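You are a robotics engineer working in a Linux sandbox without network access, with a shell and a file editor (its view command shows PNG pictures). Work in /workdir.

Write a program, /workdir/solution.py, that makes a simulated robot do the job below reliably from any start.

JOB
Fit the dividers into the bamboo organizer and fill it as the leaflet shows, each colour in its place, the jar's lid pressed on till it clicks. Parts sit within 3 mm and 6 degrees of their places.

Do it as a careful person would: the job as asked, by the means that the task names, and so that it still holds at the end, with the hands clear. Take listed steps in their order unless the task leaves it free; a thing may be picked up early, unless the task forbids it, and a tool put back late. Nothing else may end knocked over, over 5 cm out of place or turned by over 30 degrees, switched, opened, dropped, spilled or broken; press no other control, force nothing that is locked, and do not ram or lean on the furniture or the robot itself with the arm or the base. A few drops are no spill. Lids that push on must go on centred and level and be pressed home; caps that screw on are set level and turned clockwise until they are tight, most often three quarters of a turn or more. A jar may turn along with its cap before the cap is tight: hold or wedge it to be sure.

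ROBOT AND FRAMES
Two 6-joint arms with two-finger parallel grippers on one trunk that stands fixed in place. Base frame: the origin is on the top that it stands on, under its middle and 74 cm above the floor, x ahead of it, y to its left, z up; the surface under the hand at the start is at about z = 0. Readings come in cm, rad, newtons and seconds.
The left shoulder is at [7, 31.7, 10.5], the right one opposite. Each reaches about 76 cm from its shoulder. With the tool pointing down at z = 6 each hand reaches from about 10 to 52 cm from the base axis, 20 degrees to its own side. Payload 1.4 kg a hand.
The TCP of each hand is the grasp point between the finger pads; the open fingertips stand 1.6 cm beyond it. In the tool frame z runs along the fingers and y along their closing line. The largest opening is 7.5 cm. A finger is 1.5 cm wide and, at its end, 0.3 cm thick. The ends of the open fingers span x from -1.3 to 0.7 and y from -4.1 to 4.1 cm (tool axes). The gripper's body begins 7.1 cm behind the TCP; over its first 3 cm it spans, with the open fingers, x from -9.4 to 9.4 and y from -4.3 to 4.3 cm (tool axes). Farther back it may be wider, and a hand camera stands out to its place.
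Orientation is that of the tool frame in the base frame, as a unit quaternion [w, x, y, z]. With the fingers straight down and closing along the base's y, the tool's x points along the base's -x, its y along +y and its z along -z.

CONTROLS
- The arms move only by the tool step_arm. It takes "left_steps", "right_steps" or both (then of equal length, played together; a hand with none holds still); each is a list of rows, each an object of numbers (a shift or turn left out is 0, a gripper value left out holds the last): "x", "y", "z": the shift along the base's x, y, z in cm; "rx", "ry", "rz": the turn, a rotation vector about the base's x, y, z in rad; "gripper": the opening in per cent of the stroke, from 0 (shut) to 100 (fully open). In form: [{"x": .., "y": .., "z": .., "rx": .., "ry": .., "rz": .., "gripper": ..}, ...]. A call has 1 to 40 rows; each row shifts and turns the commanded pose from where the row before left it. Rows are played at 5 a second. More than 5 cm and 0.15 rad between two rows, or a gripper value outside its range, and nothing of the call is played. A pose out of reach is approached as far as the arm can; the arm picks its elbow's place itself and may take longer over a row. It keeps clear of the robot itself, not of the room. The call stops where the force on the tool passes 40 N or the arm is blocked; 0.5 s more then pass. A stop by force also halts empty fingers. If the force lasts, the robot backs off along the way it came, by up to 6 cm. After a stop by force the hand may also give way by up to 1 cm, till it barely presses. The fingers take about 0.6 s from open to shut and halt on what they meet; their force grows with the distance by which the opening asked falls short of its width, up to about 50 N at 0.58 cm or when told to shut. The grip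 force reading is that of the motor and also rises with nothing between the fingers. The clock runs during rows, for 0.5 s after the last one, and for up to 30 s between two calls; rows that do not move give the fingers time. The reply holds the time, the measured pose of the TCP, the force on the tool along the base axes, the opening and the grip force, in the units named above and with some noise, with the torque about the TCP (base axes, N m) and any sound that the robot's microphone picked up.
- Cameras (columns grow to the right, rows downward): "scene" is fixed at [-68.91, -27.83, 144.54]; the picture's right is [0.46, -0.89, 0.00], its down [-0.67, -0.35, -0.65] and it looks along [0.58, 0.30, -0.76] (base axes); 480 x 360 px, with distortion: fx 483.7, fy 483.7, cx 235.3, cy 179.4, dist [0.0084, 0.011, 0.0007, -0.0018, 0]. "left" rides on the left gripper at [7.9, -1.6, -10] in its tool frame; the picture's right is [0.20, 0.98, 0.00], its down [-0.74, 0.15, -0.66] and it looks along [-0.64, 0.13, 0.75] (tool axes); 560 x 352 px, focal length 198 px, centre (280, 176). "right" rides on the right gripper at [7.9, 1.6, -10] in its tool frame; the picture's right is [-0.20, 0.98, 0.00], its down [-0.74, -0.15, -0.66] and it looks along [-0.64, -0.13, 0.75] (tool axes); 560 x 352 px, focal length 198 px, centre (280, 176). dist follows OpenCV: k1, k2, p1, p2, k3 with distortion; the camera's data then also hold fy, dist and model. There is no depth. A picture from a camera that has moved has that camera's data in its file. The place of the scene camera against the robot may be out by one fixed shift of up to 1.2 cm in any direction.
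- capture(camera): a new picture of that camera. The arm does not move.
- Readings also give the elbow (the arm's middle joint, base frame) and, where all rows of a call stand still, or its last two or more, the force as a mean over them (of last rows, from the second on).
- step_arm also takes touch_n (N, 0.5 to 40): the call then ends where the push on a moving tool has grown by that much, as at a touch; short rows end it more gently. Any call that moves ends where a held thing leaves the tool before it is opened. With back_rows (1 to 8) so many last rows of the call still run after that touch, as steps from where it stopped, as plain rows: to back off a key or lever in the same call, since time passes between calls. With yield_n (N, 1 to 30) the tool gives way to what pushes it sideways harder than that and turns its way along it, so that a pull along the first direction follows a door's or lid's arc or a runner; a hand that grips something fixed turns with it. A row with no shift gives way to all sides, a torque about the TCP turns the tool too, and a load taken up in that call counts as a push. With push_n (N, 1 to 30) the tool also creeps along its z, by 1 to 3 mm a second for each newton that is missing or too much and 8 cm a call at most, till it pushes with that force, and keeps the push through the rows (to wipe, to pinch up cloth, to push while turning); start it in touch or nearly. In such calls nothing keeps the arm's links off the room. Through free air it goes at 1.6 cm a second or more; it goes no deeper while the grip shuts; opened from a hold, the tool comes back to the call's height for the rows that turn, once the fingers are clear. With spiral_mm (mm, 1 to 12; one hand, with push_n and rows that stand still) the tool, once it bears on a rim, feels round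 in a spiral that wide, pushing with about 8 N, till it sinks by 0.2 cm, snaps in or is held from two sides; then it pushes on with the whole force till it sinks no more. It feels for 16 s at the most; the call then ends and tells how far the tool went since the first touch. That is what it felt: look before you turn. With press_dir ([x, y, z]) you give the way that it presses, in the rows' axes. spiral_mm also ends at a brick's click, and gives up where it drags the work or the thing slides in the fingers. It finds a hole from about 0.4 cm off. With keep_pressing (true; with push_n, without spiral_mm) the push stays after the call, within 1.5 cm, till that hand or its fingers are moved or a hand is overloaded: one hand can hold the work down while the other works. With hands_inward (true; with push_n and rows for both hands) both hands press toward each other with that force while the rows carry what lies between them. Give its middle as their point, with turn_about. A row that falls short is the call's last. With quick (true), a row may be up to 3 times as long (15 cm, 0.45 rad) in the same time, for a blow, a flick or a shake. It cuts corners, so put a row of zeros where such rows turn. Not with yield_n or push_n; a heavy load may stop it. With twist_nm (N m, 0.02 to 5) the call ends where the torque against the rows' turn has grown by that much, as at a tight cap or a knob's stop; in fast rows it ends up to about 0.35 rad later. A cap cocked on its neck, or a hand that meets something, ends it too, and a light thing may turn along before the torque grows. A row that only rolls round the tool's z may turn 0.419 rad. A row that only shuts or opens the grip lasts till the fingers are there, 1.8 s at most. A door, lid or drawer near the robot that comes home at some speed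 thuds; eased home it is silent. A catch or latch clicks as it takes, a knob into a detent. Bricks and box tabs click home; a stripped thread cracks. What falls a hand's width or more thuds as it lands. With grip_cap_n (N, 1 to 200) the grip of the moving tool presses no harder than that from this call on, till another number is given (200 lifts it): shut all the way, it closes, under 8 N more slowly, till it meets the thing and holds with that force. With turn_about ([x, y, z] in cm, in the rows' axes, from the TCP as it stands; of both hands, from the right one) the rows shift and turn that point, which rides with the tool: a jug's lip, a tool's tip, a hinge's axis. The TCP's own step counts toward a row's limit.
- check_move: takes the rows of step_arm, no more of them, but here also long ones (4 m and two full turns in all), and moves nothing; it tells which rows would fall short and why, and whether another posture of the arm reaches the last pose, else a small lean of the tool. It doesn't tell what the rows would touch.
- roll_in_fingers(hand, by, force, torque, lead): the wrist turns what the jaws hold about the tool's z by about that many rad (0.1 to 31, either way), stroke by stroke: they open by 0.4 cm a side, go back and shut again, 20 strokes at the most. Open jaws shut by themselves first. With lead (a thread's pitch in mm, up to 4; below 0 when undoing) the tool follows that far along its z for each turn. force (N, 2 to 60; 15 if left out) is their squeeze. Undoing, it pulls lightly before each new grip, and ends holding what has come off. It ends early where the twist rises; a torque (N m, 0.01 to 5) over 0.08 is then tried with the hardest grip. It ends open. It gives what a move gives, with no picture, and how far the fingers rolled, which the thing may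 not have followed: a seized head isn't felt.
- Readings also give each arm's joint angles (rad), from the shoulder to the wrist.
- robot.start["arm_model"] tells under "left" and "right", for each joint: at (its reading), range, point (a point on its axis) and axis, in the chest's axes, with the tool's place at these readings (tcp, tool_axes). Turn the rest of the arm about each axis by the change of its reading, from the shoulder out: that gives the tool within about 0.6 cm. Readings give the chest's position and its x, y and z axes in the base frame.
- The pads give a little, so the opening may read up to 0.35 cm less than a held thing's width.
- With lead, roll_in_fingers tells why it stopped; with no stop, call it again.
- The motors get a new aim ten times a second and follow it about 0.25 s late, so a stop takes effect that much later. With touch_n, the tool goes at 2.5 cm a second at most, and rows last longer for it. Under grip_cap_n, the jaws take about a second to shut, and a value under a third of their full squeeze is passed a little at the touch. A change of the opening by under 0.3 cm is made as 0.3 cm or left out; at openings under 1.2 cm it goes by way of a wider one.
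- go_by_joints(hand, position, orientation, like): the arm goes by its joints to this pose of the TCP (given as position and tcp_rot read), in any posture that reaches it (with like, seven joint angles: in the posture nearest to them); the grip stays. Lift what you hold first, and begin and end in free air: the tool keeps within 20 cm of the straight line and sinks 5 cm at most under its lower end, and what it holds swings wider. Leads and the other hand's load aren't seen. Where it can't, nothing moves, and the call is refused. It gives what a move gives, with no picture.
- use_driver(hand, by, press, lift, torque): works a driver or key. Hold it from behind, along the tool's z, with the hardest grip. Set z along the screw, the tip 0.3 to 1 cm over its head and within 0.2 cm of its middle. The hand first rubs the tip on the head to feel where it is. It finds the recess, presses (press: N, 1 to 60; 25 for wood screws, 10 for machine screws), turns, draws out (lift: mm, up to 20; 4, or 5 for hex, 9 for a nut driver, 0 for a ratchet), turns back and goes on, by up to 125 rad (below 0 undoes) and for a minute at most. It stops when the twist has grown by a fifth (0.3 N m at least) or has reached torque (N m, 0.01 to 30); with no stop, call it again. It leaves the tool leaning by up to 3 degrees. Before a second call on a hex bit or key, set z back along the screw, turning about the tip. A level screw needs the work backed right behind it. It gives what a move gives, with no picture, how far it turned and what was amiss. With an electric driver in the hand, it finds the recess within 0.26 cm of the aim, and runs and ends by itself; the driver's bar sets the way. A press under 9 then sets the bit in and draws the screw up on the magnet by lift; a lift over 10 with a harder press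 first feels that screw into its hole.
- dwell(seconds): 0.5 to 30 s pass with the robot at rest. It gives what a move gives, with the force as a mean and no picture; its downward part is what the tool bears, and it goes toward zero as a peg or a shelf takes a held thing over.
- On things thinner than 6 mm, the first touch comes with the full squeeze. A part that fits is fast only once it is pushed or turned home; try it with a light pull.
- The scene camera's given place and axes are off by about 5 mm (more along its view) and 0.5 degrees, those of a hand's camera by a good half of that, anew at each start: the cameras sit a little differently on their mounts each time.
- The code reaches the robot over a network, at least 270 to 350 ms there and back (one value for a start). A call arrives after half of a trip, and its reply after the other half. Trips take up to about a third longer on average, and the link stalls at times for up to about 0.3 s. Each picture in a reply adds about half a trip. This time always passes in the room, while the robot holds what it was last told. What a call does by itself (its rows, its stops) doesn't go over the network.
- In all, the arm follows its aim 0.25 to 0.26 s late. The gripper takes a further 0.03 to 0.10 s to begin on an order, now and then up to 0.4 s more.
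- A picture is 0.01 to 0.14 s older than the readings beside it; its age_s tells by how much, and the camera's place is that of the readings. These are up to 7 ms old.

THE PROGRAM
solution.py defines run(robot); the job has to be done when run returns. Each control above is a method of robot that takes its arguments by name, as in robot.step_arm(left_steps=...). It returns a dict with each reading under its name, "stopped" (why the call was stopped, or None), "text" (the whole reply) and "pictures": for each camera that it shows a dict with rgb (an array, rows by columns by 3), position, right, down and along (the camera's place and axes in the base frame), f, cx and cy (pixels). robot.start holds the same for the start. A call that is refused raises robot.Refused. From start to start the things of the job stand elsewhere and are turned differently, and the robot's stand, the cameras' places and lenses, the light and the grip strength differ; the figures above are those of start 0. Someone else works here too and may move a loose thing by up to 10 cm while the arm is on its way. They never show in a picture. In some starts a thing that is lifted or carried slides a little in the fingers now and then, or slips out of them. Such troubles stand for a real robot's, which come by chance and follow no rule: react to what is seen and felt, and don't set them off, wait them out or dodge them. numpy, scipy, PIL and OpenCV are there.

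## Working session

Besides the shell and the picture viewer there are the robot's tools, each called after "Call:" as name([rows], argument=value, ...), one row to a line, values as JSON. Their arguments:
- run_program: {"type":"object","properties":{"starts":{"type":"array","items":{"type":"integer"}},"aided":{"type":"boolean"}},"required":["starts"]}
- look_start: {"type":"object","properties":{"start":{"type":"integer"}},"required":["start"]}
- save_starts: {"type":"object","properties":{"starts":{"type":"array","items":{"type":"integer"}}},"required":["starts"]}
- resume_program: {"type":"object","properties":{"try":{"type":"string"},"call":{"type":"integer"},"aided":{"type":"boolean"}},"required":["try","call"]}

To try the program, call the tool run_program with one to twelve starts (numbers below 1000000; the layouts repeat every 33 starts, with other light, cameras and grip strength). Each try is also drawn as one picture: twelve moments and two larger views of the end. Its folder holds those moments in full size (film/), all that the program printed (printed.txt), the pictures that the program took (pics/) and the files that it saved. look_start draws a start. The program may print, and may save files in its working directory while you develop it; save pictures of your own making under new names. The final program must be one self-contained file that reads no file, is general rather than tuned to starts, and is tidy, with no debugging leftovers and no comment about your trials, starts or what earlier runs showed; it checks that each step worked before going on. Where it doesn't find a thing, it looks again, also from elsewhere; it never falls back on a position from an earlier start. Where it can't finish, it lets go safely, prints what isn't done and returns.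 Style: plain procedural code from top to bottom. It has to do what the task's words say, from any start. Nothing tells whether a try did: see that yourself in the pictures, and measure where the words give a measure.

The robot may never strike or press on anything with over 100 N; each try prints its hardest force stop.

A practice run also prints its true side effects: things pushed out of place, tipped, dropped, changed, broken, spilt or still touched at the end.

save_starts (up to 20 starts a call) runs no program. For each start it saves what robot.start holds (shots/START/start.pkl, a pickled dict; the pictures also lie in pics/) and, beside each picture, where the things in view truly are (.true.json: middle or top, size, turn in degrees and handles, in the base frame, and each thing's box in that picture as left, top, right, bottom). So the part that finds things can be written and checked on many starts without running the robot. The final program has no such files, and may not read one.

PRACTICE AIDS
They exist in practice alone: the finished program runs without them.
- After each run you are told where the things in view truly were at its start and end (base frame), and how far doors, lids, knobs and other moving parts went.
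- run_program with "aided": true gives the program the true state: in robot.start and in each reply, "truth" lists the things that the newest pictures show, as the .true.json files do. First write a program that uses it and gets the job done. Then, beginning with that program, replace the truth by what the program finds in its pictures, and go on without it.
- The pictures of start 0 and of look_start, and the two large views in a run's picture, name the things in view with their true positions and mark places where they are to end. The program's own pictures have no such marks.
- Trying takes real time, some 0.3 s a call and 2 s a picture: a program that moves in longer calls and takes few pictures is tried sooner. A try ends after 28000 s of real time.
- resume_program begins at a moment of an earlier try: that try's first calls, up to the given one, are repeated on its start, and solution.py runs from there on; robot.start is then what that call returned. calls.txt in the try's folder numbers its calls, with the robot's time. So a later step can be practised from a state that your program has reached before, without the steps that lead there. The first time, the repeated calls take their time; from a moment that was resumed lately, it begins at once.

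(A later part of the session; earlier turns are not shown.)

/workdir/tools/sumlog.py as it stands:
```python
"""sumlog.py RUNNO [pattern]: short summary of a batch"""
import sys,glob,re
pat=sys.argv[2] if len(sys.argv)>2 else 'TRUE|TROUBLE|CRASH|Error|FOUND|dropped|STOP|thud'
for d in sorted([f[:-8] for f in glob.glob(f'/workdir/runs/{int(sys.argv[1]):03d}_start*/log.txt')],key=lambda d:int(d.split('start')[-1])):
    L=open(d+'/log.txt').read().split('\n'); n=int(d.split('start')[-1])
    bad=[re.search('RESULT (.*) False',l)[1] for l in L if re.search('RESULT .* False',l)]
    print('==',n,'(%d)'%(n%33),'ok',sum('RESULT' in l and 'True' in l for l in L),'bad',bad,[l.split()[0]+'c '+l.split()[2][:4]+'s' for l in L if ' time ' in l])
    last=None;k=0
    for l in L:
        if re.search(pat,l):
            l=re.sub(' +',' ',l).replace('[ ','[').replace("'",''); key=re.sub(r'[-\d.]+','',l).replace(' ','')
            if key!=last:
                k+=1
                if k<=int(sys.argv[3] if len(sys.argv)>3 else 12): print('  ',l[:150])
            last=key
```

```bash
cd /workdir && cat src/i_put.py src/j_drag.py
```

```text
# ---------------------------------------------------------------- putting parts in

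# A divider's stance: the depths of its leading and its other end under the rim, and its shift lengthwise.
HOVERING = np.array([-0.35, -1.75, -0.19])
# Offsets from the seat at which a part is tried, one after the other.
TRIAL_OFFSETS = pose([0, -0.1, 0.1, 0.2, -0.2, -0.1, 0.1], [0, 0.1, -0.12, 0.2, -0.2, 0, 0.3])


def tool_over_seat(name, offset):
    """The tool's pose that holds the part at this offset from its seat."""
    return seat_of(name) @ offset @ S.turn @ relative('hand', name)


def off_seat(name):
    """The part's shift and turn away from its seat, along the seat's axes."""
    offsets = inverse(seat_of(name)) @ place_of(name) @ inverse(PARTS[name].turns)
    offset = to_twist(offsets[np.trace(offsets, axis1=1, axis2=2).argmax()])
    return offset * [1, 1, 1, 1, 1, len(PARTS[name].turns) <= 2]


def slanted(name, stances):
    """A divider's offsets from its seat in these stances."""
    leading, other, along = stances.T
    return pose(along, 0, PARTS[name].entry - (leading + other) / 2,
                pitch=(leading - other) / (2 * SHAPES[name].half[0]))


def stance_of(name):
    along, _, height, _, pitch, _ = off_seat(name)
    slant = pitch * SHAPES[name].half[0]
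    return np.array([PARTS[name].entry - height + slant, PARTS[name].entry - height - slant, along])


def wiggle(rows, size):
    """Offsets that sweep to and fro: lengthwise, crosswise and about the upright axis."""
    phase = S.random.uniform(0, 100) + np.arange(rows)
    size = size * np.minimum(1, np.arange(rows)[::-1] / 2)
    return pose(size * np.sin(0.8 * phase), size * np.sin(1.13 * phase), 0, 0.08 * size * np.sin(0.61 * phase))


def choose_turn(name):
    """Choose which way round the held part goes in. A divider that has swung too far is levelled first."""
    item = PARTS[name]
    tools = seat_of(name) @ item.turns @ relative('hand', name)
    costs = cost_of_grips(tools, item.entry + 1.2, loose_for(item.width), obstacles(name))
    if costs.min() > 8 and name in DIVIDERS and norm(difference(S.grip, relative('hand', name))[3:]) > 7 * DEG:
        level(name)
        tools = seat_of(name) @ item.turns @ relative('hand', name)
        costs = cost_of_grips(tools, item.entry + 1.2, loose_for(item.width), obstacles(name))
    if not np.isfinite(costs.min()):
        gaps = clearance(tools, hand_balls(S.opening), obstacles(name))
        costs = np.where(gaps > -0.15, effort(tools, item.entry + 1.2) - 10 * gaps, np.inf)
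    if not np.isfinite(costs.min()):
        raise NoWay(f'the {name} cannot be put in as it is held')
    S.turn = item.turns[(costs + 0.02 * apart(place_of('hand'), tools)).argmin()]


def line_up(name, offset):
    """Bring the held part to just over its way in, guided by the camera."""
    item = PARTS[name]
    start = offset @ (slanted(name, HOVERING) if name in DIVIDERS else pose(z=item.entry + 0.3))
    for height, tolerance in ((0.3, 0.2), (0, 0.1), (0, 0.07)):
        look(item.home)
        goal = tool_over_seat(name, raised(start, height))
        if S.lost & {name, item.home, 'organizer'} or apart(place_of('hand'), goal) > 4:
            raise Trouble(f'the {name} or its place has moved')
        settle(goal, tolerance)
    TRACE('over', name, off_seat(name), None)


def take_stance(name, offset, stance, rows, sweep=0.0):
    """Lead a divider to a stance, with a sideways sweep of its other end. Gives the stance that it reaches."""
    shares = np.arange(1, rows + 1) / rows
    wave = sweep * np.sin(2 * np.pi * shares) / 2
    offsets = offset @ slanted(name, S.stance + shares[:, None] * (np.array(stance) - S.stance))
    aims = reading_for(tool_over_seat(name, offsets @ pose(y=wave, yaw=-wave / SHAPES[name].half[0])))
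    play(list(pose(*S.trail) @ aims))
    S.stance = np.array(stance)
    TRACE('start', name, off_seat(name), np.r_[stance_of(name), S.reply['left_contact_force']])
    return stance_of(name)


def start_in_grooves(name, offset):
    """Lower one end of a divider into its groove, push it home and let the other follow. Tells if it did.

    If an end catches, the next try starts that much farther from it.
    """
    S.stance, S.trail = HOVERING, difference(S.reading, S.aim)[:3]
    for depth in (0.2, 0.33, 0.46):
        take_stance(name, offset, HOVERING + [depth, depth, 0], 1)
        S.trail[:2] = difference(S.reading, S.aim)[:2]
    take_stance(name, offset, (0.6, -0.8, -0.15), 4)
    take_stance(name, offset, (0.65, -0.6, 0.25), 3)
    if take_stance(name, offset, (0.8, 0.45, 0.45), 10, 0.15)[:2].sum() < 0.5 and push() > 3:
        S.lead = max(S.lead - 0.14, -0.35)
        return False
    take_stance(name, offset, (1.3, 1.35, 0.4), 8, 0.3)
    # The organizer slides along with the divider, and an end that catches turns it in the fingers.
    loosen_on_table('organizer', 0.25, 0.015)
    loosen(name, [0.05, 0.005, 0.05, 0.001, 0.07, 0.001], relative('hand', name) @ PADS)
    look('organizer')
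    TRACE('started', name, off_seat(name), stance_of(name))
    leading, other, _ = stance_of(name)
    if min(leading, other) < 0.36:
        S.lead = np.clip(S.lead + (0.08 if leading > other else -0.14), -0.35, 0.25)
        return False
    hold_to(name, 'organizer', PARTS[name].place @ pose(0.05, 0, off_seat(name)[2]), [0.1, 0.1, 9, 9, 9, 0.01])
    return True


def push():
    return S.reply['left_contact_force'][2]


def lower(name, offset, bottom):
    """Lower the part with a light push, wiggling it where it catches. Tells if it got down."""
    aim = height = lowest = off_seat(name)[2]
    stalls, free = 0, np.clip(push(), -1, 1)
    while stalls < 5:
        tight = stalls > 0 or name in DIVIDERS[2:] and 1.7 < height < 2.9
        before, aim = aim, max(aim - (0.3 if tight else 0.55), height - (0.45 if stalls % 2 else 0.75), bottom - 0.3)
        rows, size = (10, 0.1 + 0.07 * stalls) if tight else (3, 0)
        offsets = offset @ pose(z=np.linspace(before, aim, rows + 1)[1:]) @ wiggle(rows, size)
        play(list(reading_for(tool_over_seat(name, offsets))))
        height = off_seat(name)[2]
        TRACE('lower', name, np.array([aim, height, stalls]), np.array(S.reply['left_contact_force']))
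        if height < bottom + (0.25 if push() - free > 4 else 0.15):
            return True
        stalls = stalls + 1 if push() - free > 4 or height > lowest - 0.12 else 0
        lowest = min(lowest, height)
    return False


def press_down(limit, way):
    """Lower the held part by this way, or until it snaps or pushes back this hard. Tells if it snapped."""
    free, lowest = np.clip(push(), -1, 1), S.reading[2, 3] - way
    for _ in range(int(way / 0.14) + 8):
        play([raised(S.aim, -0.07), raised(S.aim, -0.14)])
        TRACE('press', '', S.reading[2, 3] - lowest, np.array(S.reply['left_contact_force']))
        snapped = 'snap' in S.reply['text'] or 'click' in S.reply['text']
        if snapped or push() - free > limit or S.reading[2, 3] < lowest:
            break
    if push() - free > 6:
        play([raised(S.aim, (push() - free - 3) / 40)])
    return snapped


def touch_down(name):
    """Set the held part, which hangs just over its seat, down in the middle of it."""
    for again in range(3):
        if again:
            nudge(np.array([0, 0, 0.45, 0, 0, 0]))
        look(PARTS[name].home)
        settle(tool_over_seat(name, pose(z=0.9 if name == 'lid' else 0.45)), 0.08)
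        if name == 'lid':
            S.snapped = press_down(34, off_seat(name)[2] + 0.3)
            return
        press_down(3, off_seat(name)[2] - 0.1)
        if norm(off_seat(name)[:2]) < 0.13:
            return


def leave_in_place(name):
    item, offset = PARTS[name], off_seat(name) * [1, 1, 0, 0, 0, 0]
    let_go()
    set_frame(name, item.home, item.place @ from_twist(offset * (name not in DIVIDERS)), np.repeat([0.15, 0.02], 3))
    loosen_on_table('organizer', 0.1, 0.01)
    S.fallen.discard(name)


def goes_in(name, offset):
    """Try the held part at this offset from its seat. If it catches, lift it out again."""
    item = PARTS[name]
    if name in DIVIDERS:
        offset = pose(S.lead, offset[1, 3])
    line_up(name, offset)
    if name in DIVIDERS:
        inside = start_in_grooves(name, offset) and lower(name, np.eye(4), 0)
    else:
        inside = lower(name, offset, 1.1 if name == 'lid' else 0.7)
    if not inside:
        TRACE('caught', name, off_seat(name), None)
        slide(raised(place_of('hand'), item.entry + 1.3 - off_seat(name)[2]), 0.4)
        allow_for_moving(name)
        loosen_on_table('organizer', 0.2, 0.02)
    return inside


def put_in(name):
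    """Put the held part onto its seat and let go of it."""
    S.lead = 0
    for count, offset in enumerate(TRIAL_OFFSETS):
        if count and (count % 3 == 0 or name not in look().seen):
            # The part's outline shows better over the place where it was taken.
            with suppress(NoWay):
                travel(raised(S.taken_from, 3.5) @ relative('hand', name))
                allow_for_moving(name)
                look()
        choose_turn(name)
        travel(tool_over_seat(name, pose(z=PARTS[name].entry + 1.2)))
        if goes_in(name, offset):
            break
    else:
        raise Trouble(f'the {name} does not go in')
    if name not in DIVIDERS:
        touch_down(name)
    leave_in_place(name)


def centre(name):
    """Grip a part that stands in its cell, and set it down in the middle."""
    item = PARTS[name]
    costs = cost_of_grips(place_of(name) @ item.grips, 0.4, wide_for(item.width), obstacles()) + item.costs[:, None]
    grasp(name, item.grips[cheapest_grip(name, item.grips, costs)], 0.5)
    S.turn = item.turns[apart(place_of(name), seat_of(name) @ item.turns).argmin()]
    if len(item.turns) > 2:
        S.turn = pose(yaw=yaw_of(inverse(seat_of(name)) @ place_of(name)))
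    touch_down(name)
    leave_in_place(name)


# ---------------------------------------------------------------- sliding the organizer and the rack

def about_base(radius, azimuth, turn):
    """Poses on the table around the arm's base. At turn 0 their x points at the base."""
    return pose(*ARM_BASE, yaw=azimuth) @ pose(radius, yaw=np.pi + turn)


def polar(T):
    """The radius, azimuth and turn that about_base takes for this pose."""
    out = T[:2, 3] - ARM_BASE
    azimuth = np.arctan2(out[1], out[0])
    return norm(out), azimuth, wrap(yaw_of(T) - azimuth - np.pi)


def outline_of(name):
    """Points round a thing and what rides with it, a little over the table."""
    corners = corners_of(riding_with(name))[:, :2]
    hull = corners[ConvexHull(corners).vertices]
    points = np.vstack([np.linspace(a, b, int(norm(b - a) / 1.5) + 1, endpoint=False)
                        for a, b in zip(hull, np.roll(hull, 1, 0))])
    return np.c_[points, np.full(len(points), 1.35)]


def room_on_table(name, places, names):
    """The gap that a thing keeps to these others at each pose, or -1 where the table may end."""
    balls = np.pad(outline_of(name), ((0, 0), (0, 1)))
    gaps = np.full(len(places), -1.0)
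    supported = inland(places[:, :3, 3]) > -1
    gaps[supported] = clearance(places[supported], balls, names, 1.0)
    return gaps


def known_table():
    """The edges of the part of the table that is known, since things stand on it."""
    feet = [carry(place_of(name), SHAPES[name].corners) for name in S.known + ['trunk', 'arm base']]
    return ConvexHull(np.vstack(feet)[:, :2]).equations


def inland(points):
    """How far points lie inside the known part of the table."""
    return -(points[..., :2] @ S.table[:, :2].T + S.table[:, 2]).max(-1)


def wall_grips():
    """Grips on the organizer's four walls, with their costs."""
    side, along, turn, tilt = combinations(range(4), [-0.7, -0.35, 0, 0.35, 0.7], [0, np.pi], TILTS[1::2])
    out, half = np.where(side % 2, 10.5, 7.7), np.where(side % 2, 7.2, 10)
    grips = pose(yaw=side * np.pi / 2) @ grip_at(along * half, out, RIM - 1.4, turn, tilt)
    return grips, 3 * abs(along) + 2 * tilt


def clamp_grips():
    """Grips that clamp two neighbouring dividers, and with them the rack, with their costs."""
    left = riding_with('rack')[1:]
    pairs = np.array([(SLOTS[a] + 1.7, min(SHAPES[a].half[0], SHAPES[b].half[0]))
                      for a in left for b in left if 3 < SLOTS[b] - SLOTS[a] < 4]).reshape(-1, 2)
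    pair, along, turn, tilt, roll = combinations(np.arange(len(pairs)), [-0.8, -0.4, 0, 0.4, 0.8, 0.95], [0, np.pi],
                                                 np.array([10, 25, 36, 44, 50, 56]) * DEG, [-0.15, 0, 0.15])
    x, y = along * pairs[pair, 1] * np.cos(turn - np.pi), pairs[pair, 0]
    costs = 0.3 * np.hypot(x, y) + 3 * tilt + 40 * abs(roll) + 4 * (along > 0.9)
    return grip_at(x, y, 3.2 + 0.7 * tilt, turn, tilt, roll), costs


def effort_for(name, places, rise, costs, names=()):
    """The least cost of gripping a part at each of these places, if its grips cost this much."""
    usable = np.flatnonzero(np.isfinite(costs))
    usable = usable[::1 + len(usable) // 50]
    tools = places[:, None, None] @ PARTS[name].grips[usable, ::1 if name == 'stand' else 3]
    efforts = effort(tools, rise)
    if names:
        efforts = crowding(tools[..., None, :, :], efforts, HAND_BALLS + [0, 0, 0, 0.4], names)
    return (efforts.min(2) + costs[usable]).min(1, initial=25)


def cost_of_filling(places):
    """How badly each pose of the organizer suits the arm for filling it."""
    radius, azimuth, turn = polar(place_of('rack'))
    rack, total = about_base(min(radius, 56), azimuth, np.pi * (abs(turn) > 2)), 0
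    for name in DIVIDERS[::2] + ['stand', 'red polish', 'jar']:
        costs = PARTS[name].costs
        if name in DIVIDERS:
            costs = costs + effort(rack @ S.frames[name].local @ PARTS[name].grips[:, 0], 2.5)
        total += 6 * effort_for(name, places @ PARTS[name].place, 5.5, costs)
    return total


def cost_of_emptying(places):
    """How badly each pose of the rack suits the arm for taking out the dividers."""
    costs = []
    for name in riding_with('rack')[1:]:
        # The hand can only take a divider from the end of the rack that faces the arm.
        facing = PARTS[name].grips[:, 0, 0, 0] * (np.cos(polar(place_of('rack'))[2]) + 0.4) > 0
        costs.append(effort_for(name, places @ S.frames[name].local, 2.5,
                                np.where(facing, PARTS[name].costs, np.inf)))
    return 20 * (np.max(costs, 0) - 1.6).clip(0)


def outside_organizer(places, points):
    """How far each set of points stays outside the organizer at each of its poses."""
    local = carry(inverse(places), points.reshape(-1, 3))[..., :2]
    return (abs(local) - SHAPES['organizer'].half[:2]).max(-1).reshape(len(places), len(points), -1).min(-1)


def cost_to_rack(places):
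    """What it costs to serve the rack with the organizer at each of these poses."""
    rack = place_of('rack')
    radius, aside, turn = combinations([46, 50, 53, 56, 59], np.arange(-16, 17, 4) * DEG, [-0.35, 0, 0.35])
    goals = about_base(radius, polar(rack)[1] + aside, turn)
    others = [name for name in obstacles('rack') if name not in riding_with('organizer')]
    goals = np.array([rack, *goals[room_on_table('rack', goals, others) > 0.6]])
    costs = cost_of_emptying(goals) + apart(rack, goals) + 8 * (np.arange(len(goals)) > 0)
    overlap = (1.2 - outside_organizer(places, carry(goals, outline_of('rack')[::3]))).clip(0)
    total = (costs + 15 * overlap).min(1)
    grips, grip_costs = clamp_grips()
    grip_costs = grip_costs + cost_of_grips(rack @ grips, 0.3, wide_for(3.7), others)
    if costs[0] > 30 and np.isfinite(grip_costs).any():
        # The hand camera has to pass beside the organizer while the rack is drawn in.
        cameras = carry(rack @ grips[np.isfinite(grip_costs)], HAND_BALLS[10:11, :3])
        lanes = cameras + np.linspace(0, 9, 4)[:, None] * unit(np.r_[ARM_BASE - rack[:2, 3], 0])
        overlap = (3.2 - outside_organizer(places, lanes)).clip(0) * (cameras[:, 0, 2] < RIM + 3)
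        total += (grip_costs[np.isfinite(grip_costs)] + 15 * overlap).min(1)
    return total


def way_on_table(name, cost_by_turn, cost_by_place=None):
    """Poses along a free way on which a thing slides to where it costs least, and the gain.

    The first cost is the same all round the arm's base, and the second may depend on the place.
    """
    radius, azimuth, turn = polar(place_of(name))
    steps = np.array([np.arange(-18, 9), np.arange(-26, 27), np.arange(-20, 21)], object)
    size = [len(step) for step in steps]
    cells = np.array(combinations(*steps)).T
    states = [radius, azimuth, turn] + cells * [1.25, 1.25 / max(radius, 45), 0.1]
    places, start = about_base(*states.T), np.flatnonzero(~cells.any(1))[0]
    gaps = room_on_table(name, places, obstacles(name))
    free = (gaps > min(0.25, gaps[start] - 0.2)) & (states[:, 0] > 24) & (gaps != -1)
    free[start] = True
    weights = 1 + 12 * np.exp(-gaps / 0.3)
    ends, lengths = [], []
    for move in np.array(combinations(*[[-1, 0, 1]] * 3)).T[:13]:
        a = np.flatnonzero(free & ((cells + move >= cells[0]) & (cells + move <= cells[-1])).all(1))
        b = a + move @ [size[1] * size[2], size[2], 1]
        ends.append(np.array([a, b])[:, free[b]])
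        lengths.append(norm(move) * (weights[a] + weights[b])[free[b]] / 2)
    graph = csr_matrix((np.hstack(lengths), np.hstack(ends)), shape=(len(cells),) * 2)
    total, before = dijkstra(graph, directed=False, indices=start, return_predecessors=True)
    by_turn = cost_by_turn(places.reshape(*size, 4, 4)[:, 26].reshape(-1, 4, 4))
    total += np.broadcast_to(by_turn.reshape(size[0], 1, -1), size).ravel() + weights
    some = np.r_[start, np.argsort(total)[:min(np.isfinite(total).sum(), 9000):3]]
    total = total[some] + (cost_by_place(places[some]) if cost_by_place else 0)
    way = [some[total.argmin()]]
    while way[-1] != start:
        way.append(before[way[-1]])
    way = np.repeat(states[way[::-1]], 2, 0)
    for _ in range(4):
        way[1:-1] = (way[:-2] + 2 * way[1:-1] + way[2:]) / 4
    return about_base(*way.T), total[0] - total.min()


def best_handle(name, way, grips, costs, width):
    """The grip that takes a thing farthest along a way, and the part of the way that it covers."""
    costs = costs + cost_of_grips(way[0] @ grips, 0.3, wide_for(width), obstacles())
    grips, costs = grips[np.isfinite(costs)], costs[np.isfinite(costs)]
    reached = np.zeros(len(grips), int)
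    for k in range(1, len(way)):
        going = np.flatnonzero(reached == k - 1)
        tools = way[k] @ grips[going]
        fine = np.isfinite(strain(tools) + strain(tools @ BACK))
        if k % 2 and fine.any():
            fine[fine] = clearance(tools[fine], hand_balls(loose_for(width)), obstacles(name)) > 0.4
        reached[going[fine]] = k
    if not reached.any():
        raise Trouble(f'there is no grip for sliding the {name}')
    best = np.argmax(reached + 15 * (reached == len(way) - 1) - costs - 1e3 * (reached == 0))
    TRACE('handle', name, (reached[best], len(way) - 1, costs[best]), grips[best])
    return grips[best], way[:reached[best] + 1]


def drag(name, *costs_of):
    """Slide the organizer by a wall, or the rack by two dividers, to where it costs least."""
    (grips, costs), width, force = (wall_grips(), 1.0, 30) if name == 'organizer' else (clamp_grips(), 3.7, 8)
    for _ in range(6):
        way, gain = way_on_table(name, *costs_of)
        TRACE('way', name, gain, way)
        if gain < 8:
            return
        grip, way = best_handle(name, way, grips, costs, width)
        close_on(name, grip, width, wide_for(width), force, 0.3)
        attach(name, 'hand')
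        held, first = relative('hand', name), to_twist(inverse(way[0]) @ place_of(name))
        fading = np.linspace(1, 0, len(way))
        try:
            play([reading_for(raised(place @ from_twist(share * first) @ held, 0.15))
                  for place, share in zip(way, fading)] + [reading_for(way[-1] @ held)])
        finally:
            place = place_of(name)
            set_frame(name, None, pose(*place[:2, 3], 0, yaw_of(place)), EXACT)
            loosen_on_table(name, 0.7, 0.08)
            let_go()
        look()


def arrange():
    """Slide the organizer and the rack to where the arm can work at both."""
    drag('organizer', cost_of_filling, cost_to_rack)
    drag('rack', cost_of_emptying)


def make_way_for(name):
    """Slide the organizer to where this part, as it can be taken, can also be put in."""
    item = PARTS[name]
    seat = inverse(place_of('organizer')) @ seat_of(name)
    costs = cost_of_usual_grips(name).min(1)
    around_it = obstacles('organizer')
    drag('organizer', lambda places: 3 * effort_for(name, places @ seat, item.entry + 1.5, costs),
         lambda places: 3 * effort_for(name, places @ seat, item.entry + 1.5, costs, around_it))
```

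```bash
cd /workdir && cat src/k_fallen.py src/y_survey.py src/z_run.py
```

```text
# ---------------------------------------------------------------- finding fallen parts

def is_there(name):
    return name in S.known and name not in S.lost


def filling(name):
    """Points all through a thing, counted from its middle, and their colours."""
    model = SHAPES[name]
    points = model.half * np.random.default_rng(0).uniform(-1, 1, (600, 3))
    heights = ((points + model.middle) @ model.planes[..., :3].transpose(0, 2, 1) + model.planes[:, None, :, 3]).max(-1)
    inside = np.flatnonzero(heights.min(0) < 0)[:160]
    return points[inside], model.colours[heights.argmin(0)[inside]]


def weigh_evidence(view, name):
    """Add to a view how far off the known things are at each pixel, and its votes for a part's colours."""
    recall(view)
    height, width = view.clear.shape
    pixels = np.dstack(np.meshgrid(np.arange(1.5, width, 4), np.arange(1.5, height, 4)))
    view.depth, known = (np.float32(found).reshape(pixels.shape[:2]).repeat(4, 0).repeat(4, 1)
                         for found in cast(rays_through(view, pixels.reshape(-1, 2)), S.known)[:2])
    view.to_camera, view.votes = inverse(place_of('camera')), {}
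    for colour in set(SHAPES[name].colours):
        vote = cv2.blur(2 * view.likely[colour] / (view.likely.sum(0) + 0.3) - 1, (4, 4))
        view.votes[colour] = view.clear * np.minimum(vote, known != colour)
    if name == 'jar':
        # In the shade its mouth is not white, but it is never green like its bottom.
        view.votes[WHITE] = -2 * view.votes[COLOUR_NAMES.index('green')]
    return view


def votes_at(view, pixels, colours):
    return sum(sample(vote, pixels) * (colours == colour) for colour, vote in view.votes.items())


def support(views, points, colours):
    """How much the views speak for these colours at these points. Hidden points get no votes."""
    total = 0
    for view in views:
        seen = carry(view.to_camera, points)
        pixels = project(view, seen)
        total += votes_at(view, pixels, colours) * (sample(view.depth, pixels) > seen[..., 2].clip(3) - 0.2)
    return total


def sighting(views, name, near):
    """The point round this one at which the views best show a part's colour, and how well."""
    steps = np.arange(-24, 24.1, 0.75)
    offsets = np.stack(np.meshgrid(steps, steps, [0.3, 1.5, 3, 5, 7]), -1)
    points = offsets + near * [1, 1, 0]
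    votes = support(views, points, np.bincount(filling(name)[1]).argmax())
    votes = cv2.blur(np.float32(votes), (2, 2)) - 0.008 * norm(offsets * [1, 1, 3])
    votes[inland(points) < -10] = -1
    return points.reshape(-1, 3)[votes.argmax()], votes.max()


def refined(views, name, place):
    """The pose near this one at which a part's edges fit the views, their share found and further votes for it."""
    points = filling(name)[0] + SHAPES[name].middle
    for spread in (0.5, 0.2):
        set_frame(name, None, place, EXACT)
        loosen(name, np.repeat([spread, spread / 4], 3), pose(*SHAPES[name].middle))
        information, pull, shares, votes = inverse(uncertainty(name)), np.zeros(6), [], 0
        for view in views:
            recall(view)
            result = fit(view, [name])
            if agrees(result, -1):
                information, pull = information + result.information, pull + result.information @ result.twist
                shares.append(result.share)
                votes += result.creases * (name == 'stand')
            pixels = project(view, carry(relative(name, 'camera'), points))
            votes += votes_at(view, pixels, cast(rays_through(view, pixels), S.known + [name])[1]).mean()
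        place = place @ from_twist(np.linalg.solve(information, pull))
    return place, np.sum(shares) / max(len(shares), 2), votes / len(views)


def ways_to_rest(name):
    """Poses in which a part rests on the table with its middle over the origin: upright first, upside down last."""
    quarters = [(0, 0), (1, 0), (2, 0)] if len(PARTS[name].turns) > 2 else [(0, 0), (0, 1), (0, -1), (0, 2)]
    if name == 'stand':
        quarters[1:1] = [(1, 0), (-1, 0)]
    turns = pose(0, 0, 0, 0, *np.pi / 2 * np.array(quarters).T)
    return pose(z=abs(turns[:, 2, :3]) @ SHAPES[name].half) @ turns @ pose(*-SHAPES[name].middle)


def poses_in(views, name, near):
    """Poses near a point in which a part would fill the patches of its colours: resting on the table, or anyhow."""
    (points, colours), middle = filling(name), SHAPES[name].middle
    size = SHAPES[name].half.max() / 2 + 0.5

    def best_of(poses, seed, spread, count):
        stages = [(width, int(count * share)) for width, share in ((0.8, 5), (0.35, 3), (0.2, 2), (0.1, 1), (0.04, 1))]
        best, _ = best_draw(lambda draws: support(views, carry(poses(draws), points + middle), colours).mean(-1),
                            [seed], spread, stages)
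        return poses(best[None])[0]

    def anyhow(draws):
        places = pose(*draws[:, :3].T)
        places[:, :3, :3] = Rotation.from_rotvec(draws[:, 3:]).as_matrix()
        return places @ pose(*-middle)

    places = [best_of(lambda draws: pose(*draws[:, :2].T, 0, draws[:, 2]) @ way, [*near[:2], 0], [size, size, 2], 250)
              for way in ways_to_rest(name)]
    places += list(best_of(anyhow, [*near, 0, 0, 0], np.repeat([size, 1.6], 3), 1000) @
                   pose(*middle, roll=[0, np.pi]) @ pose(*-middle))
    if name in DIVIDERS or name == 'stand':
        return places + [place @ pose(yaw=np.pi) for place in places if name in DIVIDERS] + [
            place @ pose(*middle, pitch=np.pi) @ pose(*-middle) for place in places if abs(place[2, 2]) < 0.7]
    axes = np.array(places)[:, :3, 2]
    return list(pose(*np.array(places)[:, :3, 3].T, np.arctan2(axes[:, 1], axes[:, 0]), np.arccos(axes[:, 2].clip(-1, 1))))


def locate(name, view, near):
    """If a view shows a part's colour near this point, look from several sides and measure how it lies."""
    S.known = [other for other in S.known if other != name]
    views = [weigh_evidence(view, name)]
    for aside in (-0.9, 0.9, 0, None):
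        near, strength = sighting(views[-3:], name, near)
        TRACE('sighting', name, near, strength)
        if strength < 0.35 or is_there(name):
            return
        if aside is not None:
            with suppress(NoWay):
                view = look_at(near, polar(pose(*near))[1] + aside, tilt=(12 + 18 * abs(aside)) * DEG)
                views.append(weigh_evidence(view, name))
    views = views[-3:]
    likely = [place for place in (S.taken_from, seat_of(name)) if norm(place[:3, 3] - near) < 12]
    found = [refined(views, name, place) for place in [*poses_in(views, name, near), *likely]]
    place, share, votes = max(found, key=lambda match: match[1] + match[2])
    TRACE('located', name, place, [match[1:] for match in found])
    set_frame(name, None, place, np.repeat([0.25, 0.05], 3))
    if share > 0.62:
        S.known.append(name)
        S.lost.discard(name)
        for view in views:
            recall(view)
            follow(view, name)
        if near_seat(name):
            attach(name, PARTS[name].home)
        elif over_organizer(name):
            attach(name, 'organizer')
    note_reply(S.reply)


def search_for(name):
    """Look for a lost thing round its last place, and then all over the table."""
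    radius, azimuth, _ = polar(place_of(name))
    spots = [(radius, azimuth, 0), (radius - 7, azimuth + 6 / radius, -0.5), (radius - 7, azimuth - 6 / radius, 0.5),
             (radius + 7, azimuth, 0)] + [(r + 6, a * DEG, 0) for r, a, _, _ in NEAR_LOOKS + FAR_LOOKS]
    for radius, azimuth, aside in spots:
        if is_there(name):
            return
        with suppress(NoWay):
            point = about_base(radius, azimuth, 0)[:3, 3]
            view = look_at(point, azimuth + aside, name)
            if name in PARTS and not is_there(name) and riding_with(name) == [name]:
                locate(name, view, point)
    if not is_there(name):
        raise NotFound(f'the {name} was not found')


# ---------------------------------------------------------------- setting parts down and standing them up

def rests_for(name):
    """Poses in which a part can stand or lie on the freest spots of the table."""
    radius, azimuth = combinations([20, 25, 30, 36, 42], np.arange(-88, 41, 4) * DEG)
    spots = about_base(radius, azimuth, 0)
    room = inland(spots[:, :3, 3]) + 3
    for other in obstacles(name):
        local = carry(inverse(place_of(other)), spots[:, :3, 3]) - SHAPES[other].middle
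        room = np.minimum(room, norm((abs(local) - SHAPES[other].half).clip(0)[:, :2]))
    spots = spots.reshape(5, -1, 4, 4)[range(5), room.reshape(5, -1).argmax(1)]
    ways = ways_to_rest(name)[:1 if name in DIVIDERS else -1]
    rests = (spots[:, None, None] @ pose(yaw=np.arange(12) * 30 * DEG)[:, None] @ ways).reshape(-1, 4, 4)
    return rests[clearance(raised(rests, 1), skin_of(name, name), obstacles(name)) > 0.9]


def slots_for(name):
    return place_of('rack') @ pose(0, SLOTS[name], SLOT_FLOOR, [0, np.pi])


def best_rest(name, rests, costs, held):
    """The rest that costs least for a part that is held at this pose of the hand against it."""
    costs = costs + cost_of_grips(rests @ held, 2.2, loose_for(S.width), obstacles(name))
    if not np.isfinite(costs.min(initial=np.inf)):
        raise NoWay(f'the {name} cannot be set down as it is held')
    return rests[costs.argmin()]


def set_down(name, rests, costs):
    """Set the held part down in the rest that costs least, and let go of it."""
    base, entry = ('rack', 1.2) if name in DIVIDERS else (None, 0)
    rest = best_rest(name, rests, costs, relative('hand', name))
    travel(raised(rest, 2.2) @ relative('hand', name))
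    rest = inverse(place_of(base)) @ rest
    for offset in TRIAL_OFFSETS:
        for height in (0.9, 0.4):
            look()
            settle(raised(place_of(base) @ rest @ offset, entry + height) @ relative('hand', name), 0.08)
        press_down(3, entry + 0.55)
        if relative(name, base)[2, 3] < rest[2, 3] + 0.6:
            break
    else:
        raise Trouble(f'the {name} cannot be set down')
    let_go()
    set_frame(name, base, rest, np.repeat([0.15, 0.02], 3))
    if stands_upright(name):
        S.fallen.discard(name)
    look(name)


def put_aside(name):
    """Put the held part down safely: a divider into the rack, another part on the table."""
    rests = slots_for(name) if name in DIVIDERS else rests_for(name)
    set_down(name, rests, 30 * (rests[:, 2, 2] < 0.9) + 0.05 * apart(place_of(name), rests))


def level(name):
    """Turn a divider that has swung in the fingers back, by lowering it onto the table."""
    swung = relative('hand', name)
    upright = pose(*carry(swung, PADS[:3, 3])[0]) @ pose(*-carry(S.grip, PADS[:3, 3])[0]) @ S.grip
    tool = best_rest(name, rests_for(name), 0, upright) @ upright
    depth = -carry(tool @ inverse(swung), SHAPES[name].corners)[:, 2].min()
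    travel(raised(tool, depth + 1.5))
    slide(raised(tool, 0.4), 0.25)
    press_down(12, 0.6)
    set_frame(name, 'hand', inverse(upright), EXACT)
    allow_for_moving(name)
    slide(raised(tool, 2.2), 0.5)
    look()


def stands_upright(name):
    return place_of(name)[2, 2] > 0.98


def odd_grips(name):
    """Grips on a part from all sides, in sets: its width there, the grips and their costs."""
    model, width = SHAPES[name], PARTS[name].width
    if name in DIVIDERS:
        holds = [(width, pose(np.linspace(-0.8, 0.8, 7) * model.half[0], 0, 3.0), 180)]
    elif name == 'stand':
        holds = [(width, pose([-4.2, 0, 4.2, -4.2, 0, 4.2], 0, [1, 1, 1, 4.4, 4.4, 4.4]), 180),
                 (5.4, pose([-4.6, -1.7, 1.7, 4.6], 0, 2.7, roll=np.pi / 2), 180)]
    elif name in POLISHES:
        holds = [(width, pose(z=[5.9]), 105), (3.3, pose(z=[1.9]), 180)]
    else:
        holds = [(width, pose(z=[0.7] if name == 'lid' else [5.3, 3.5, 1.7]), 180)]
    for width, spots, swing in holds:
        spot, heading, tilt, back = combinations(range(len(spots)), [0, np.pi], np.arange(-swing, swing + 1, 10) * DEG,
                                                 [0, 0.45])
        grips = spots[spot] @ grip_at(0, 0, 0, heading, tilt) @ pose(z=-back)
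        fits = carry(inverse(grips), model.corners)[..., 2].min(1) > -6.3
        yield width, grips[fits], (0.5 * norm(spots[spot, :3, 3] - model.middle) + 3 * back)[fits]


def shift(name, away_from=None):
    """Take a part as it lies and set it down upright, or else in a way from which that can be done."""
    turns, sets = PARTS[name].turns, list(odd_grips(name))
    rests = slots_for(name) if name in DIVIDERS else rests_for(name)
    reaching = np.hstack([costs + cost_of_grips(rests[:, None] @ grips, 2.2, narrow_for(width), obstacles(name))
                          for width, grips, costs in sets])
    to_go = np.where(rests[:, 2, 2] > 0.9, 0.05 * apart(place_of(name), rests), np.inf)
    for _ in range(3):
        to_go = np.minimum(to_go, (reaching + (reaching + to_go[:, None]).min(0, initial=np.inf)).min(1) + 8)
    if away_from:
        to_go[norm(rests[:, :2, 3] - place_of(away_from)[:2, 3]) < 15] = np.inf
    taking = np.vstack([cost_of_taking(name, turns @ grips[:, None], narrow_for(width)) for width, grips, _ in sets])
    grips = turns @ np.vstack([grips for _, grips, _ in sets])[:, None]
    row, turn = cheapest_grip(name, grips, taking + (reaching + to_go[:, None]).min(0, initial=np.inf)[:, None])
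    grasp(name, grips[row, turn], lift_for(name), [width for width, some, _ in sets for _ in some][row])
    set_down(name, rests @ inverse(turns[turn]), to_go)


def clear_round(name):
    """Move the nearest loose part away from one that cannot be gripped."""
    middle = carry(place_of(name), SHAPES[name].middle)[0]
    gaps = {other: norm(place_of(other)[:3, 3] - middle) for other in PARTS
            if other != name and is_there(other) and S.frames[other].parent is None}
    for other in sorted(gaps, key=gaps.get):
        with suppress(NoGrip):
            if gaps[other] < 14:
                return shift(other, name)
    raise NoGrip(f'there is no grip for the {name}')


# ---------------------------------------------------------------- the survey

# Poses for looking round: radius and azimuth about the arm's base, height and tilt.
NEAR_LOOKS = [(27, 25, 17, 22), (27, -10, 17, 22), (23, -20, 15, 6), (27, -45, 17, 22), (23, -50, 15, 6),
              (22, -80, 15, 6), (16, -70, 14.5, 0), (16, -25, 14.5, 0), (23, 10, 15, 6)]
FAR_LOOKS = [(42, 12, 15, 30), (44, -14, 15, 34), (38, -35, 15, 22), (36, -58, 15, 22), (30, -78, 15, 15)]


def go_and_look_from(radius, azimuth, height, tilt):
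    travel(around(radius, azimuth * DEG, height, tilt * DEG))
    return take_picture()


def missing():
    return [name for name in LOOSE_THINGS if name not in S.known or name in S.lost]


def survey():
    """Look over the table and find everything on it."""
    pictures = [go_and_look_from(*place) for place in NEAR_LOOKS]
    S.table_colour = colour_of_table(pictures)
    views = [make_view(pictures[k]) for k in (2, 8, 1, 0, 3, 4, 5, 7, 6)]
    for view in views[:3]:
        fit_fingers(view)
    for view in views[:5]:
        observe(view, sought=['organizer'])
    for place in FAR_LOOKS:
        if 'organizer' not in S.known:
            views.insert(0, make_view(go_and_look_from(*place)))
            observe(views[0], sought=['organizer'])
    if 'organizer' not in S.known:
        raise NotFound('the organizer was not found')
    find_leaflet(views[:-2])
    turn_organizer_right(views[:4])
    for view in views:
        observe(view)
    note_reply(S.reply)
    radius, azimuth, _ = polar(place_of('organizer'))
    closer = [look_at(about_base(radius, azimuth + aside, 0)[:3, 3] + [0, 0, 3], azimuth + aside, tilt=28 * DEG)
              for aside in (8 * DEG, -8 * DEG)]
    turn_organizer_right(closer)
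    if 'leaflet' in S.known:
        radius, azimuth, _ = polar(place_of('leaflet'))
        closer.append(look_at(about_base(min(radius - 6, 50), azimuth, 0)[:3, 3], azimuth, tilt=28 * DEG))
    find_leaflet(closer + views[:-2])
    for view in closer:
        observe(view)
    for place in FAR_LOOKS:
        if missing():
            observe(make_view(go_and_look_from(*place)))
    S.table = known_table()


# ---------------------------------------------------------------- the job

def error_of(name):
    """How far a part is from its seat: sideways, and up or down at its worst corner."""
    offset = off_seat(name)
    return norm(offset[:2]), abs(offset[2]) + abs(offset[3:5]) @ SHAPES[name].half[1::-1]


def near_seat(name):
    aside, height = error_of(name)
    return name != S.held and aside < 0.9 and height < (0.7 if name == 'lid' else 0.35)


def sits_well(name, tolerance=0.22):
    TRACE('sits', name, off_seat(name), name in S.lost)
    return (is_there(name) and near_seat(name) and (name in DIVIDERS or error_of(name)[0] < tolerance)
            and (name != 'lid' or S.snapped))


def inspect(name):
    """Look at a part in its place until the camera has measured it."""
    seat = seat_of(name)
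    azimuth = polar(seat)[1]
    if name in DIVIDERS:
        headings = sorted(azimuth + wrap(yaw_of(seat) + np.array([-2.2, -0.9, 0.9, 2.2]) - azimuth),
                          key=lambda heading: abs(heading - azimuth))[:3]
    elif name in look(name).seen and error_of(name)[0] < 0.13:
        return
    else:
        headings = azimuth + np.array([0, 0.8, -0.8])
    for heading in headings:
        with suppress(NoWay):
            if name in look_at(seat[:3, 3] + [0, 0, 3], heading, name).seen:
                return
    S.lost.add(name)


def recover():
    """After a trouble, see what the fingers still hold and take the hand clear."""
    name, S.held = S.held, None
    send([{}] * 3)
    if name and still_holds():
        S.held = name
    elif name:
        TRACE('dropped', name, place_of('hand')[:3, 3], None)
        for part in riding_with(name)[::-1]:
            attach(part, None)
            S.known.remove(part)
        if name not in ('stand', 'lid'):
            S.fallen.add(name)
        set_opening(wide_for(S.width))
    with suppress(Trouble):
        if S.held:
            slide(raised(place_of('hand'), lift_for(name)), 0.5)
        elif name:
            slide(place_of('hand') @ pose(z=-2), 0.6)
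            slide(raised(place_of('hand'), max(10 - place_of('hand')[2, 3], 0)))
        elif clearance(place_of('hand')[None], hand_balls(S.opening), obstacles() + ['body zone'])[0] < 1:
            slide(place_of('hand') @ BACK, 0.6)
    look()


def pick_up(name):
    """Take a part so that it can be put in. If that needs it, first move the part or what is in the way."""
    for attempt in range(7):
        if stands_upright(name) or name in DIVIDERS:
            with suppress(NoGrip):
                return grasp(name, choose_grip(name), lift_for(name))
        can_be_taken = np.isfinite(cost_of_usual_grips(name).min())
        if can_be_taken and stands_upright(name) and attempt % 2 == 0:
            make_way_for(name)
        elif not can_be_taken and S.frames[name].parent == 'rack' and attempt == 0:
            drag('rack', cost_of_emptying)
        else:
            try:
                shift(name)
            except NoGrip:
                clear_round(name)
    raise NoGrip(f'there is no grip for the {name}')


def see_to(name):
    """Get a part into its place, trying again when something goes wrong. Tells if it is there."""
    taken_in_try, S.tried = 0, []
    for tries in range(10):
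        try:
            for needed in ('organizer', PARTS[name].home, S.frames[name].parent, name):
                if needed not in (None, 'hand', S.held):
                    search_for(needed)
            if S.held and tries > taken_in_try + 1:
                put_aside(name)
            if not near_seat(name):
                if not S.held:
                    taken_in_try = tries
                    pick_up(name)
                put_in(name)
            elif not sits_well(name):
                centre(name)
            inspect(name)
            if sits_well(name):
                return True
        except NotFound as trouble:
            print(f'Stopped: {trouble}.')
            break
        except Trouble as trouble:
            TRACE('trouble', name, trouble, None)
            recover()
    return False


def prepare():
    """Find everything, and bring the organizer and the rack within reach."""
    survey()
    TRACE('snap', 'survey', missing(), None)
    for _ in range(6):
        try:
            search_for('organizer')
            search_for('rack')
            arrange()
            middle = place_of('organizer')[:3, 3] + [0, 0, 3]
            if not turn_organizer_right([look_at(middle, polar(pose(*middle))[1], tilt=24 * DEG)], 1.08):
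                TRACE('snap', 'arranged', None, None)
                return
        except NotFound:
            raise
        except Trouble as trouble:
            TRACE('trouble', 'arrange', trouble, None)
            recover()


def out_of_place():
    """Look over the filled organizer. Gives the parts that do not sit well."""
    azimuth = polar(place_of('organizer'))[1]
    for aside in (-0.5, 0.5):
        with suppress(NoWay):
            look_at(place_of('organizer')[:3, 3] + [0, 0, 5], azimuth + aside, *PARTS, tilt=24 * DEG)
    for name in PARTS:
        if not sits_well(name, 0.26):
            inspect(name)
    return [name for name in PARTS if not sits_well(name, 0.26)]


def leave():
    """Put down what the hand still holds, and take it clear of everything."""
    if S.held:
        with suppress(Trouble):
            put_aside(S.held)
    if S.held:
        with suppress(Trouble):
            press_down(3, lowest_point(S.held))
        with suppress(Trouble):
            let_go()
    for azimuth in (-40, 0, -70):
        with suppress(Trouble):
            return travel(around(24, azimuth * DEG, 17, 0.3))


def run(robot):
    S.robot = robot
    start_estimates(robot.start)
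    to_do = list(PARTS)
    try:
        prepare()
        for _ in range(3):
            while to_do and see_to(to_do[0]):
                TRACE('snap', to_do[0], True, None)
                to_do.pop(0)
            if to_do:
                break
            to_do = out_of_place()
            if not to_do:
                break
    except (Trouble, robot.Refused) as trouble:
        TRACE('trouble', 'run', trouble, None)
        print(f'Stopped: {trouble}.')
    with suppress(robot.Refused):
        leave()
    print('Not done: ' + ', '.join(to_do) + '.' if to_do else 'All parts are in place.')
```

```bash
cd /workdir && cat tools/devrun.py && cat tools/see.py && python3 tools/sumlog.py 027 'FINAL' 30 | cut -c1-220
```

```text
"""dev harness: counts calls, logs to log.txt, stores snapshots"""
import sys,pickle,os,time,traceback,copy; sys.path.insert(0,'/workdir'); sys.path.insert(0,'/workdir/tools')
os.environ['OMP_NUM_THREADS']='1'
import main as M
from main import *
np.set_printoptions(precision=2,suppress=True,linewidth=200)
D=SimpleNamespace(n=0,looks=0,truth=None,t0=time.time())
def log(*a):
    with open('log.txt','a') as f: print('%4d'%D.n,*a,file=f)
def snapshot():
    return {k:v for k,v in vars(S).items() if k not in('robot','reply')}|{'reply':{k:v for k,v in S.reply.items() if k!='pictures'},'calls':D.n,'looks':D.looks}
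def save(tag): pickle.dump(snapshot(),open(f'snap_{tag}.pkl','wb')); log('SNAP',tag)
def restore(path):
    d=pickle.load(open(path,'rb')); D.n=d.pop('calls'); D.looks=d.pop('looks'); vars(S).update(d)
class Wrap:
    def __init__(s,r): s.r=r; s.start=r.start; s.Refused=r.Refused
    def step_arm(s,**k):
        D.n+=1; r=s.r.step_arm(**k)
        if r['stopped']: log('STOP',r['stopped'])
        if 'heard' in r['text']: log('SOUND',r.get('heard'))
        return r
    def check_move(s,**k):
        D.n+=1; r=s.r.check_move(**k)
        if 'every row' not in r['text']: log('check',r['text'][28:110])
        return r
    def capture(s,**k):
        D.n+=1; r=s.r.capture(**k); D.truth=r.get('truth'); D.looks+=1
        if D.truth: watch(D.truth)
        if k['camera']=='left':
            d=snapshot(); d['covariance']=d['covariance']; p=dict(r['pictures']['left'])
            pickle.dump((d,p,D.truth),open('look_%04d.pkl'%D.n,'wb'))
        return r
def pol(T):
    o=T[:2,3]-ARM_BASE; az=np.arctan2(o[1],o[0]); return 'r%.0f az%.0f h%.0f'%(norm(o),az/DEG,wrap(yaw_of(T)+np.pi-az)/DEG)
def tilt(G): return np.arctan2(G[:2,2]@-G[:2,0],-G[2,2]*norm(G[:2,0]))/DEG
def trace(k,name,a,b):
    if k=='grip': log('grip',name,'cost %.1f'%a,b[:3,3],'tilt %.0f'%tilt(b))
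    elif k=='handle': log('handle',name,np.array(a),b[:3,3],'tilt %.0f'%tilt(b))
    elif k=='way': log('way',name,a,pol(b[0]),'->',pol(b[-1]))
    elif k in('over','start','started'): log(k,name,deg(a),b)
    elif k=='snap': log('RESULT',name,a); save(name.replace(' ','_'))
    elif k=='flip': log('flip',np.array(name))
    elif k in SHAPES or k=='fingers': pass
    elif k=='follow':
        if a and a.share<0.6: log('weak',name,'%.2f len %d'%(a.share,a.length))
    elif k=='found':
        if a[:3,3].any(): log('FOUND',name,a[:3,3],'->',place_of(name)[:3,3])
    elif k=='located': log(k,name,a[:3,3],'axis',a[:3,2],np.array(b).ravel())
    elif k=='press': log(k,'%.2f'%a,b)
    elif k=='sits': log('SITS',name,deg(a),'LOST' if b else '')
    elif k=='trouble': log('TROUBLE',name,a,'at',[f.name for f in traceback.extract_tb(a.__traceback__)][1:])
    else: log(k,name,a,b)
M.TRACE=trace
def begin(robot,snap=None):
    S.robot=Wrap(robot)
    if snap: restore(snap)
    else: start_estimates(robot.start)
def deg(t): return np.r_[t[:3],t[3:]/DEG]
def status(name):
    log('  off',deg(off_seat(name)),'lag',difference(S.aim,S.reading)[:3],'F',np.array(S.reply['left_contact_force']),'op %.2f'%S.opening,'inhand',deg(to_twist(inverse(D.grip)@relative(name,'hand'))) if S.held else '')
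def begin_at(robot,run,call,closely=()):
    """resume right after the capture of a look"""
    d,p,tr=pickle.load(open(f'/workdir/runs/{run}/look_{call:04d}.pkl','rb')); D.n=d.pop('calls'); D.looks=d.pop('looks'); vars(S).update(d)
    S.robot=SimpleNamespace(capture=lambda camera:{'pictures':{'left':p}}); look(*closely); S.robot=Wrap(robot)

NAMES={'organizer':'bamboo organizer','stand':'lipstick stand','jar':'cotton swab jar','lid':'jar lid'}
def true_name(n): return NAMES.get(n) or (' '.join(n.split()[-2:]).replace('polish','nail polish'))
D.seen={}; D.hand=None
def watch(truth):
    """log true disturbances: things that moved on the table, parts that slid in the fingers"""
    for t in truth:
        n=t['name']
        if 'divider' in n or 'centre' not in t: continue
        c=np.array(t['centre']); old=D.seen.get(n); D.seen[n]=(c,t['tilt'])
        mine=[k for k in SHAPES if true_name(k)==n]
        if old and not(mine and S.frames[mine[0]].parent) and (norm(c-old[0])>0.7 or abs(t['tilt']-old[1])>10): log('TRUE moved',n,old[0],'->',c,'tilt',t['tilt'])
    if S.held in PARTS and S.frames[S.held].parent=='hand':
        n=S.held; c=(place_of(n)@pose(z=SHAPES[n].half[2]))[:3,3]; ts=[t for t in truth if t['name']==true_name(n)]
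        if ts:
            t=min(ts,key=lambda t:norm(t['centre']-c)); e=t['centre']-c; et=t['tilt']-np.arccos(min(1,place_of(n)[2,2]))/DEG
            if abs(e[2])>0.35 or abs(et)>4: log('TRUE inhand',n,e,'tilt',t['tilt'],'(%.0f)'%et,'op',S.opening)

def final(robot):
    tr=(robot.capture(camera='scene').get('truth') or [])
    o=[t for t in tr if t['name']=='bamboo organizer']
    if not o: return
    O=pose(*o[0]['centre'][:2],0,o[0]['yaw']*DEG); out=[]
    for n,p in PARTS.items():
        P=O@(p.place if p.home=='organizer' else PARTS[p.home].place@p.place); c=carry(P,SHAPES[n].middle)[0]
        ts=[t for t in tr if t['name']==true_name(n)]
        if not ts: out.append(n[:3]+':?'); continue
        t=min(ts,key=lambda t:norm(t['centre']-c)); e=t['centre']-c
        if norm(e[:2])>0.19 or abs(e[2])>0.7 or t['tilt']>3: out.append('%s:%.2f/%.1f/%.0f'%(n[:3],norm(e[:2]),e[2],t['tilt']))
    log('FINAL',*out)
"""see.py RUN call... [k=2] [crop=x0,y0,x1,y1] [raw=1] : replay looks and overlay"""
from lab import *
import glob
def load(run,call):
    call=max(k for k in (int(f[-8:-4]) for f in glob.glob(f'/workdir/runs/{run}/look_*')) if k<=call)
    d,p,tr=pickle.load(open(f'/workdir/runs/{run}/look_{call:04d}.pkl','rb')); d.pop('calls'); d.pop('looks'); vars(S).update({'tries':0,'random':np.random.default_rng(0)}|d); return p,tr
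def replay(run,call,closely=()):
    p,tr=load(run,call); S.robot=SimpleNamespace(capture=lambda camera:{'pictures':{'left':p}})
    mv=M.make_view; keep=[]
    M.make_view=lambda q:keep.append(mv(q)) or keep[0]
    try: seen=M.look(*closely)
    finally: M.make_view=mv
    return keep[0],tr
if __name__=='__main__':
    o=dict(a.split('=') for a in sys.argv[2:] if '=' in a); ims=[]
    for c in [int(a) for a in sys.argv[2:] if '=' not in a]:
        v,tr=replay(sys.argv[1],c,o['closely'].split(',') if 'closely' in o else ()); k=float(o.get('k',1)); k=int(k); crop=eval(o.get('crop','(0,0,560,280)'))
        print(c,'seen',sorted(v.seen),'lost',S.lost)
        if o.get('raw'): ims.append(cv2.resize(v.rgb[crop[1]:crop[3],crop[0]:crop[2],::-1].astype(np.uint8),None,fx=k,fy=k,interpolation=cv2.INTER_CUBIC))
        if o.get('raw')!='2': ims.append(overlay(v,k=k,crop=crop))
        cv2.putText(ims[-1],str(c),(3,14),0,.5,(0,0,255),2)
    cv2.imwrite('/workdir/v/a.png',sheet(ims,int(o.get('n',3))))
== 34 (1) ok 15 bad [] ['825c 1305s']
== 45 (12) ok 15 bad [] ['945c 1432s']
== 56 (23) ok 15 bad [] ['795c 1281s']
== 86 (20) ok 15 bad [] ['785c 1303s']
== 91 (25) ok 15 bad [] ['677c 1150s']
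== 94 (28) ok 15 bad [] ['915c 1356s']
```

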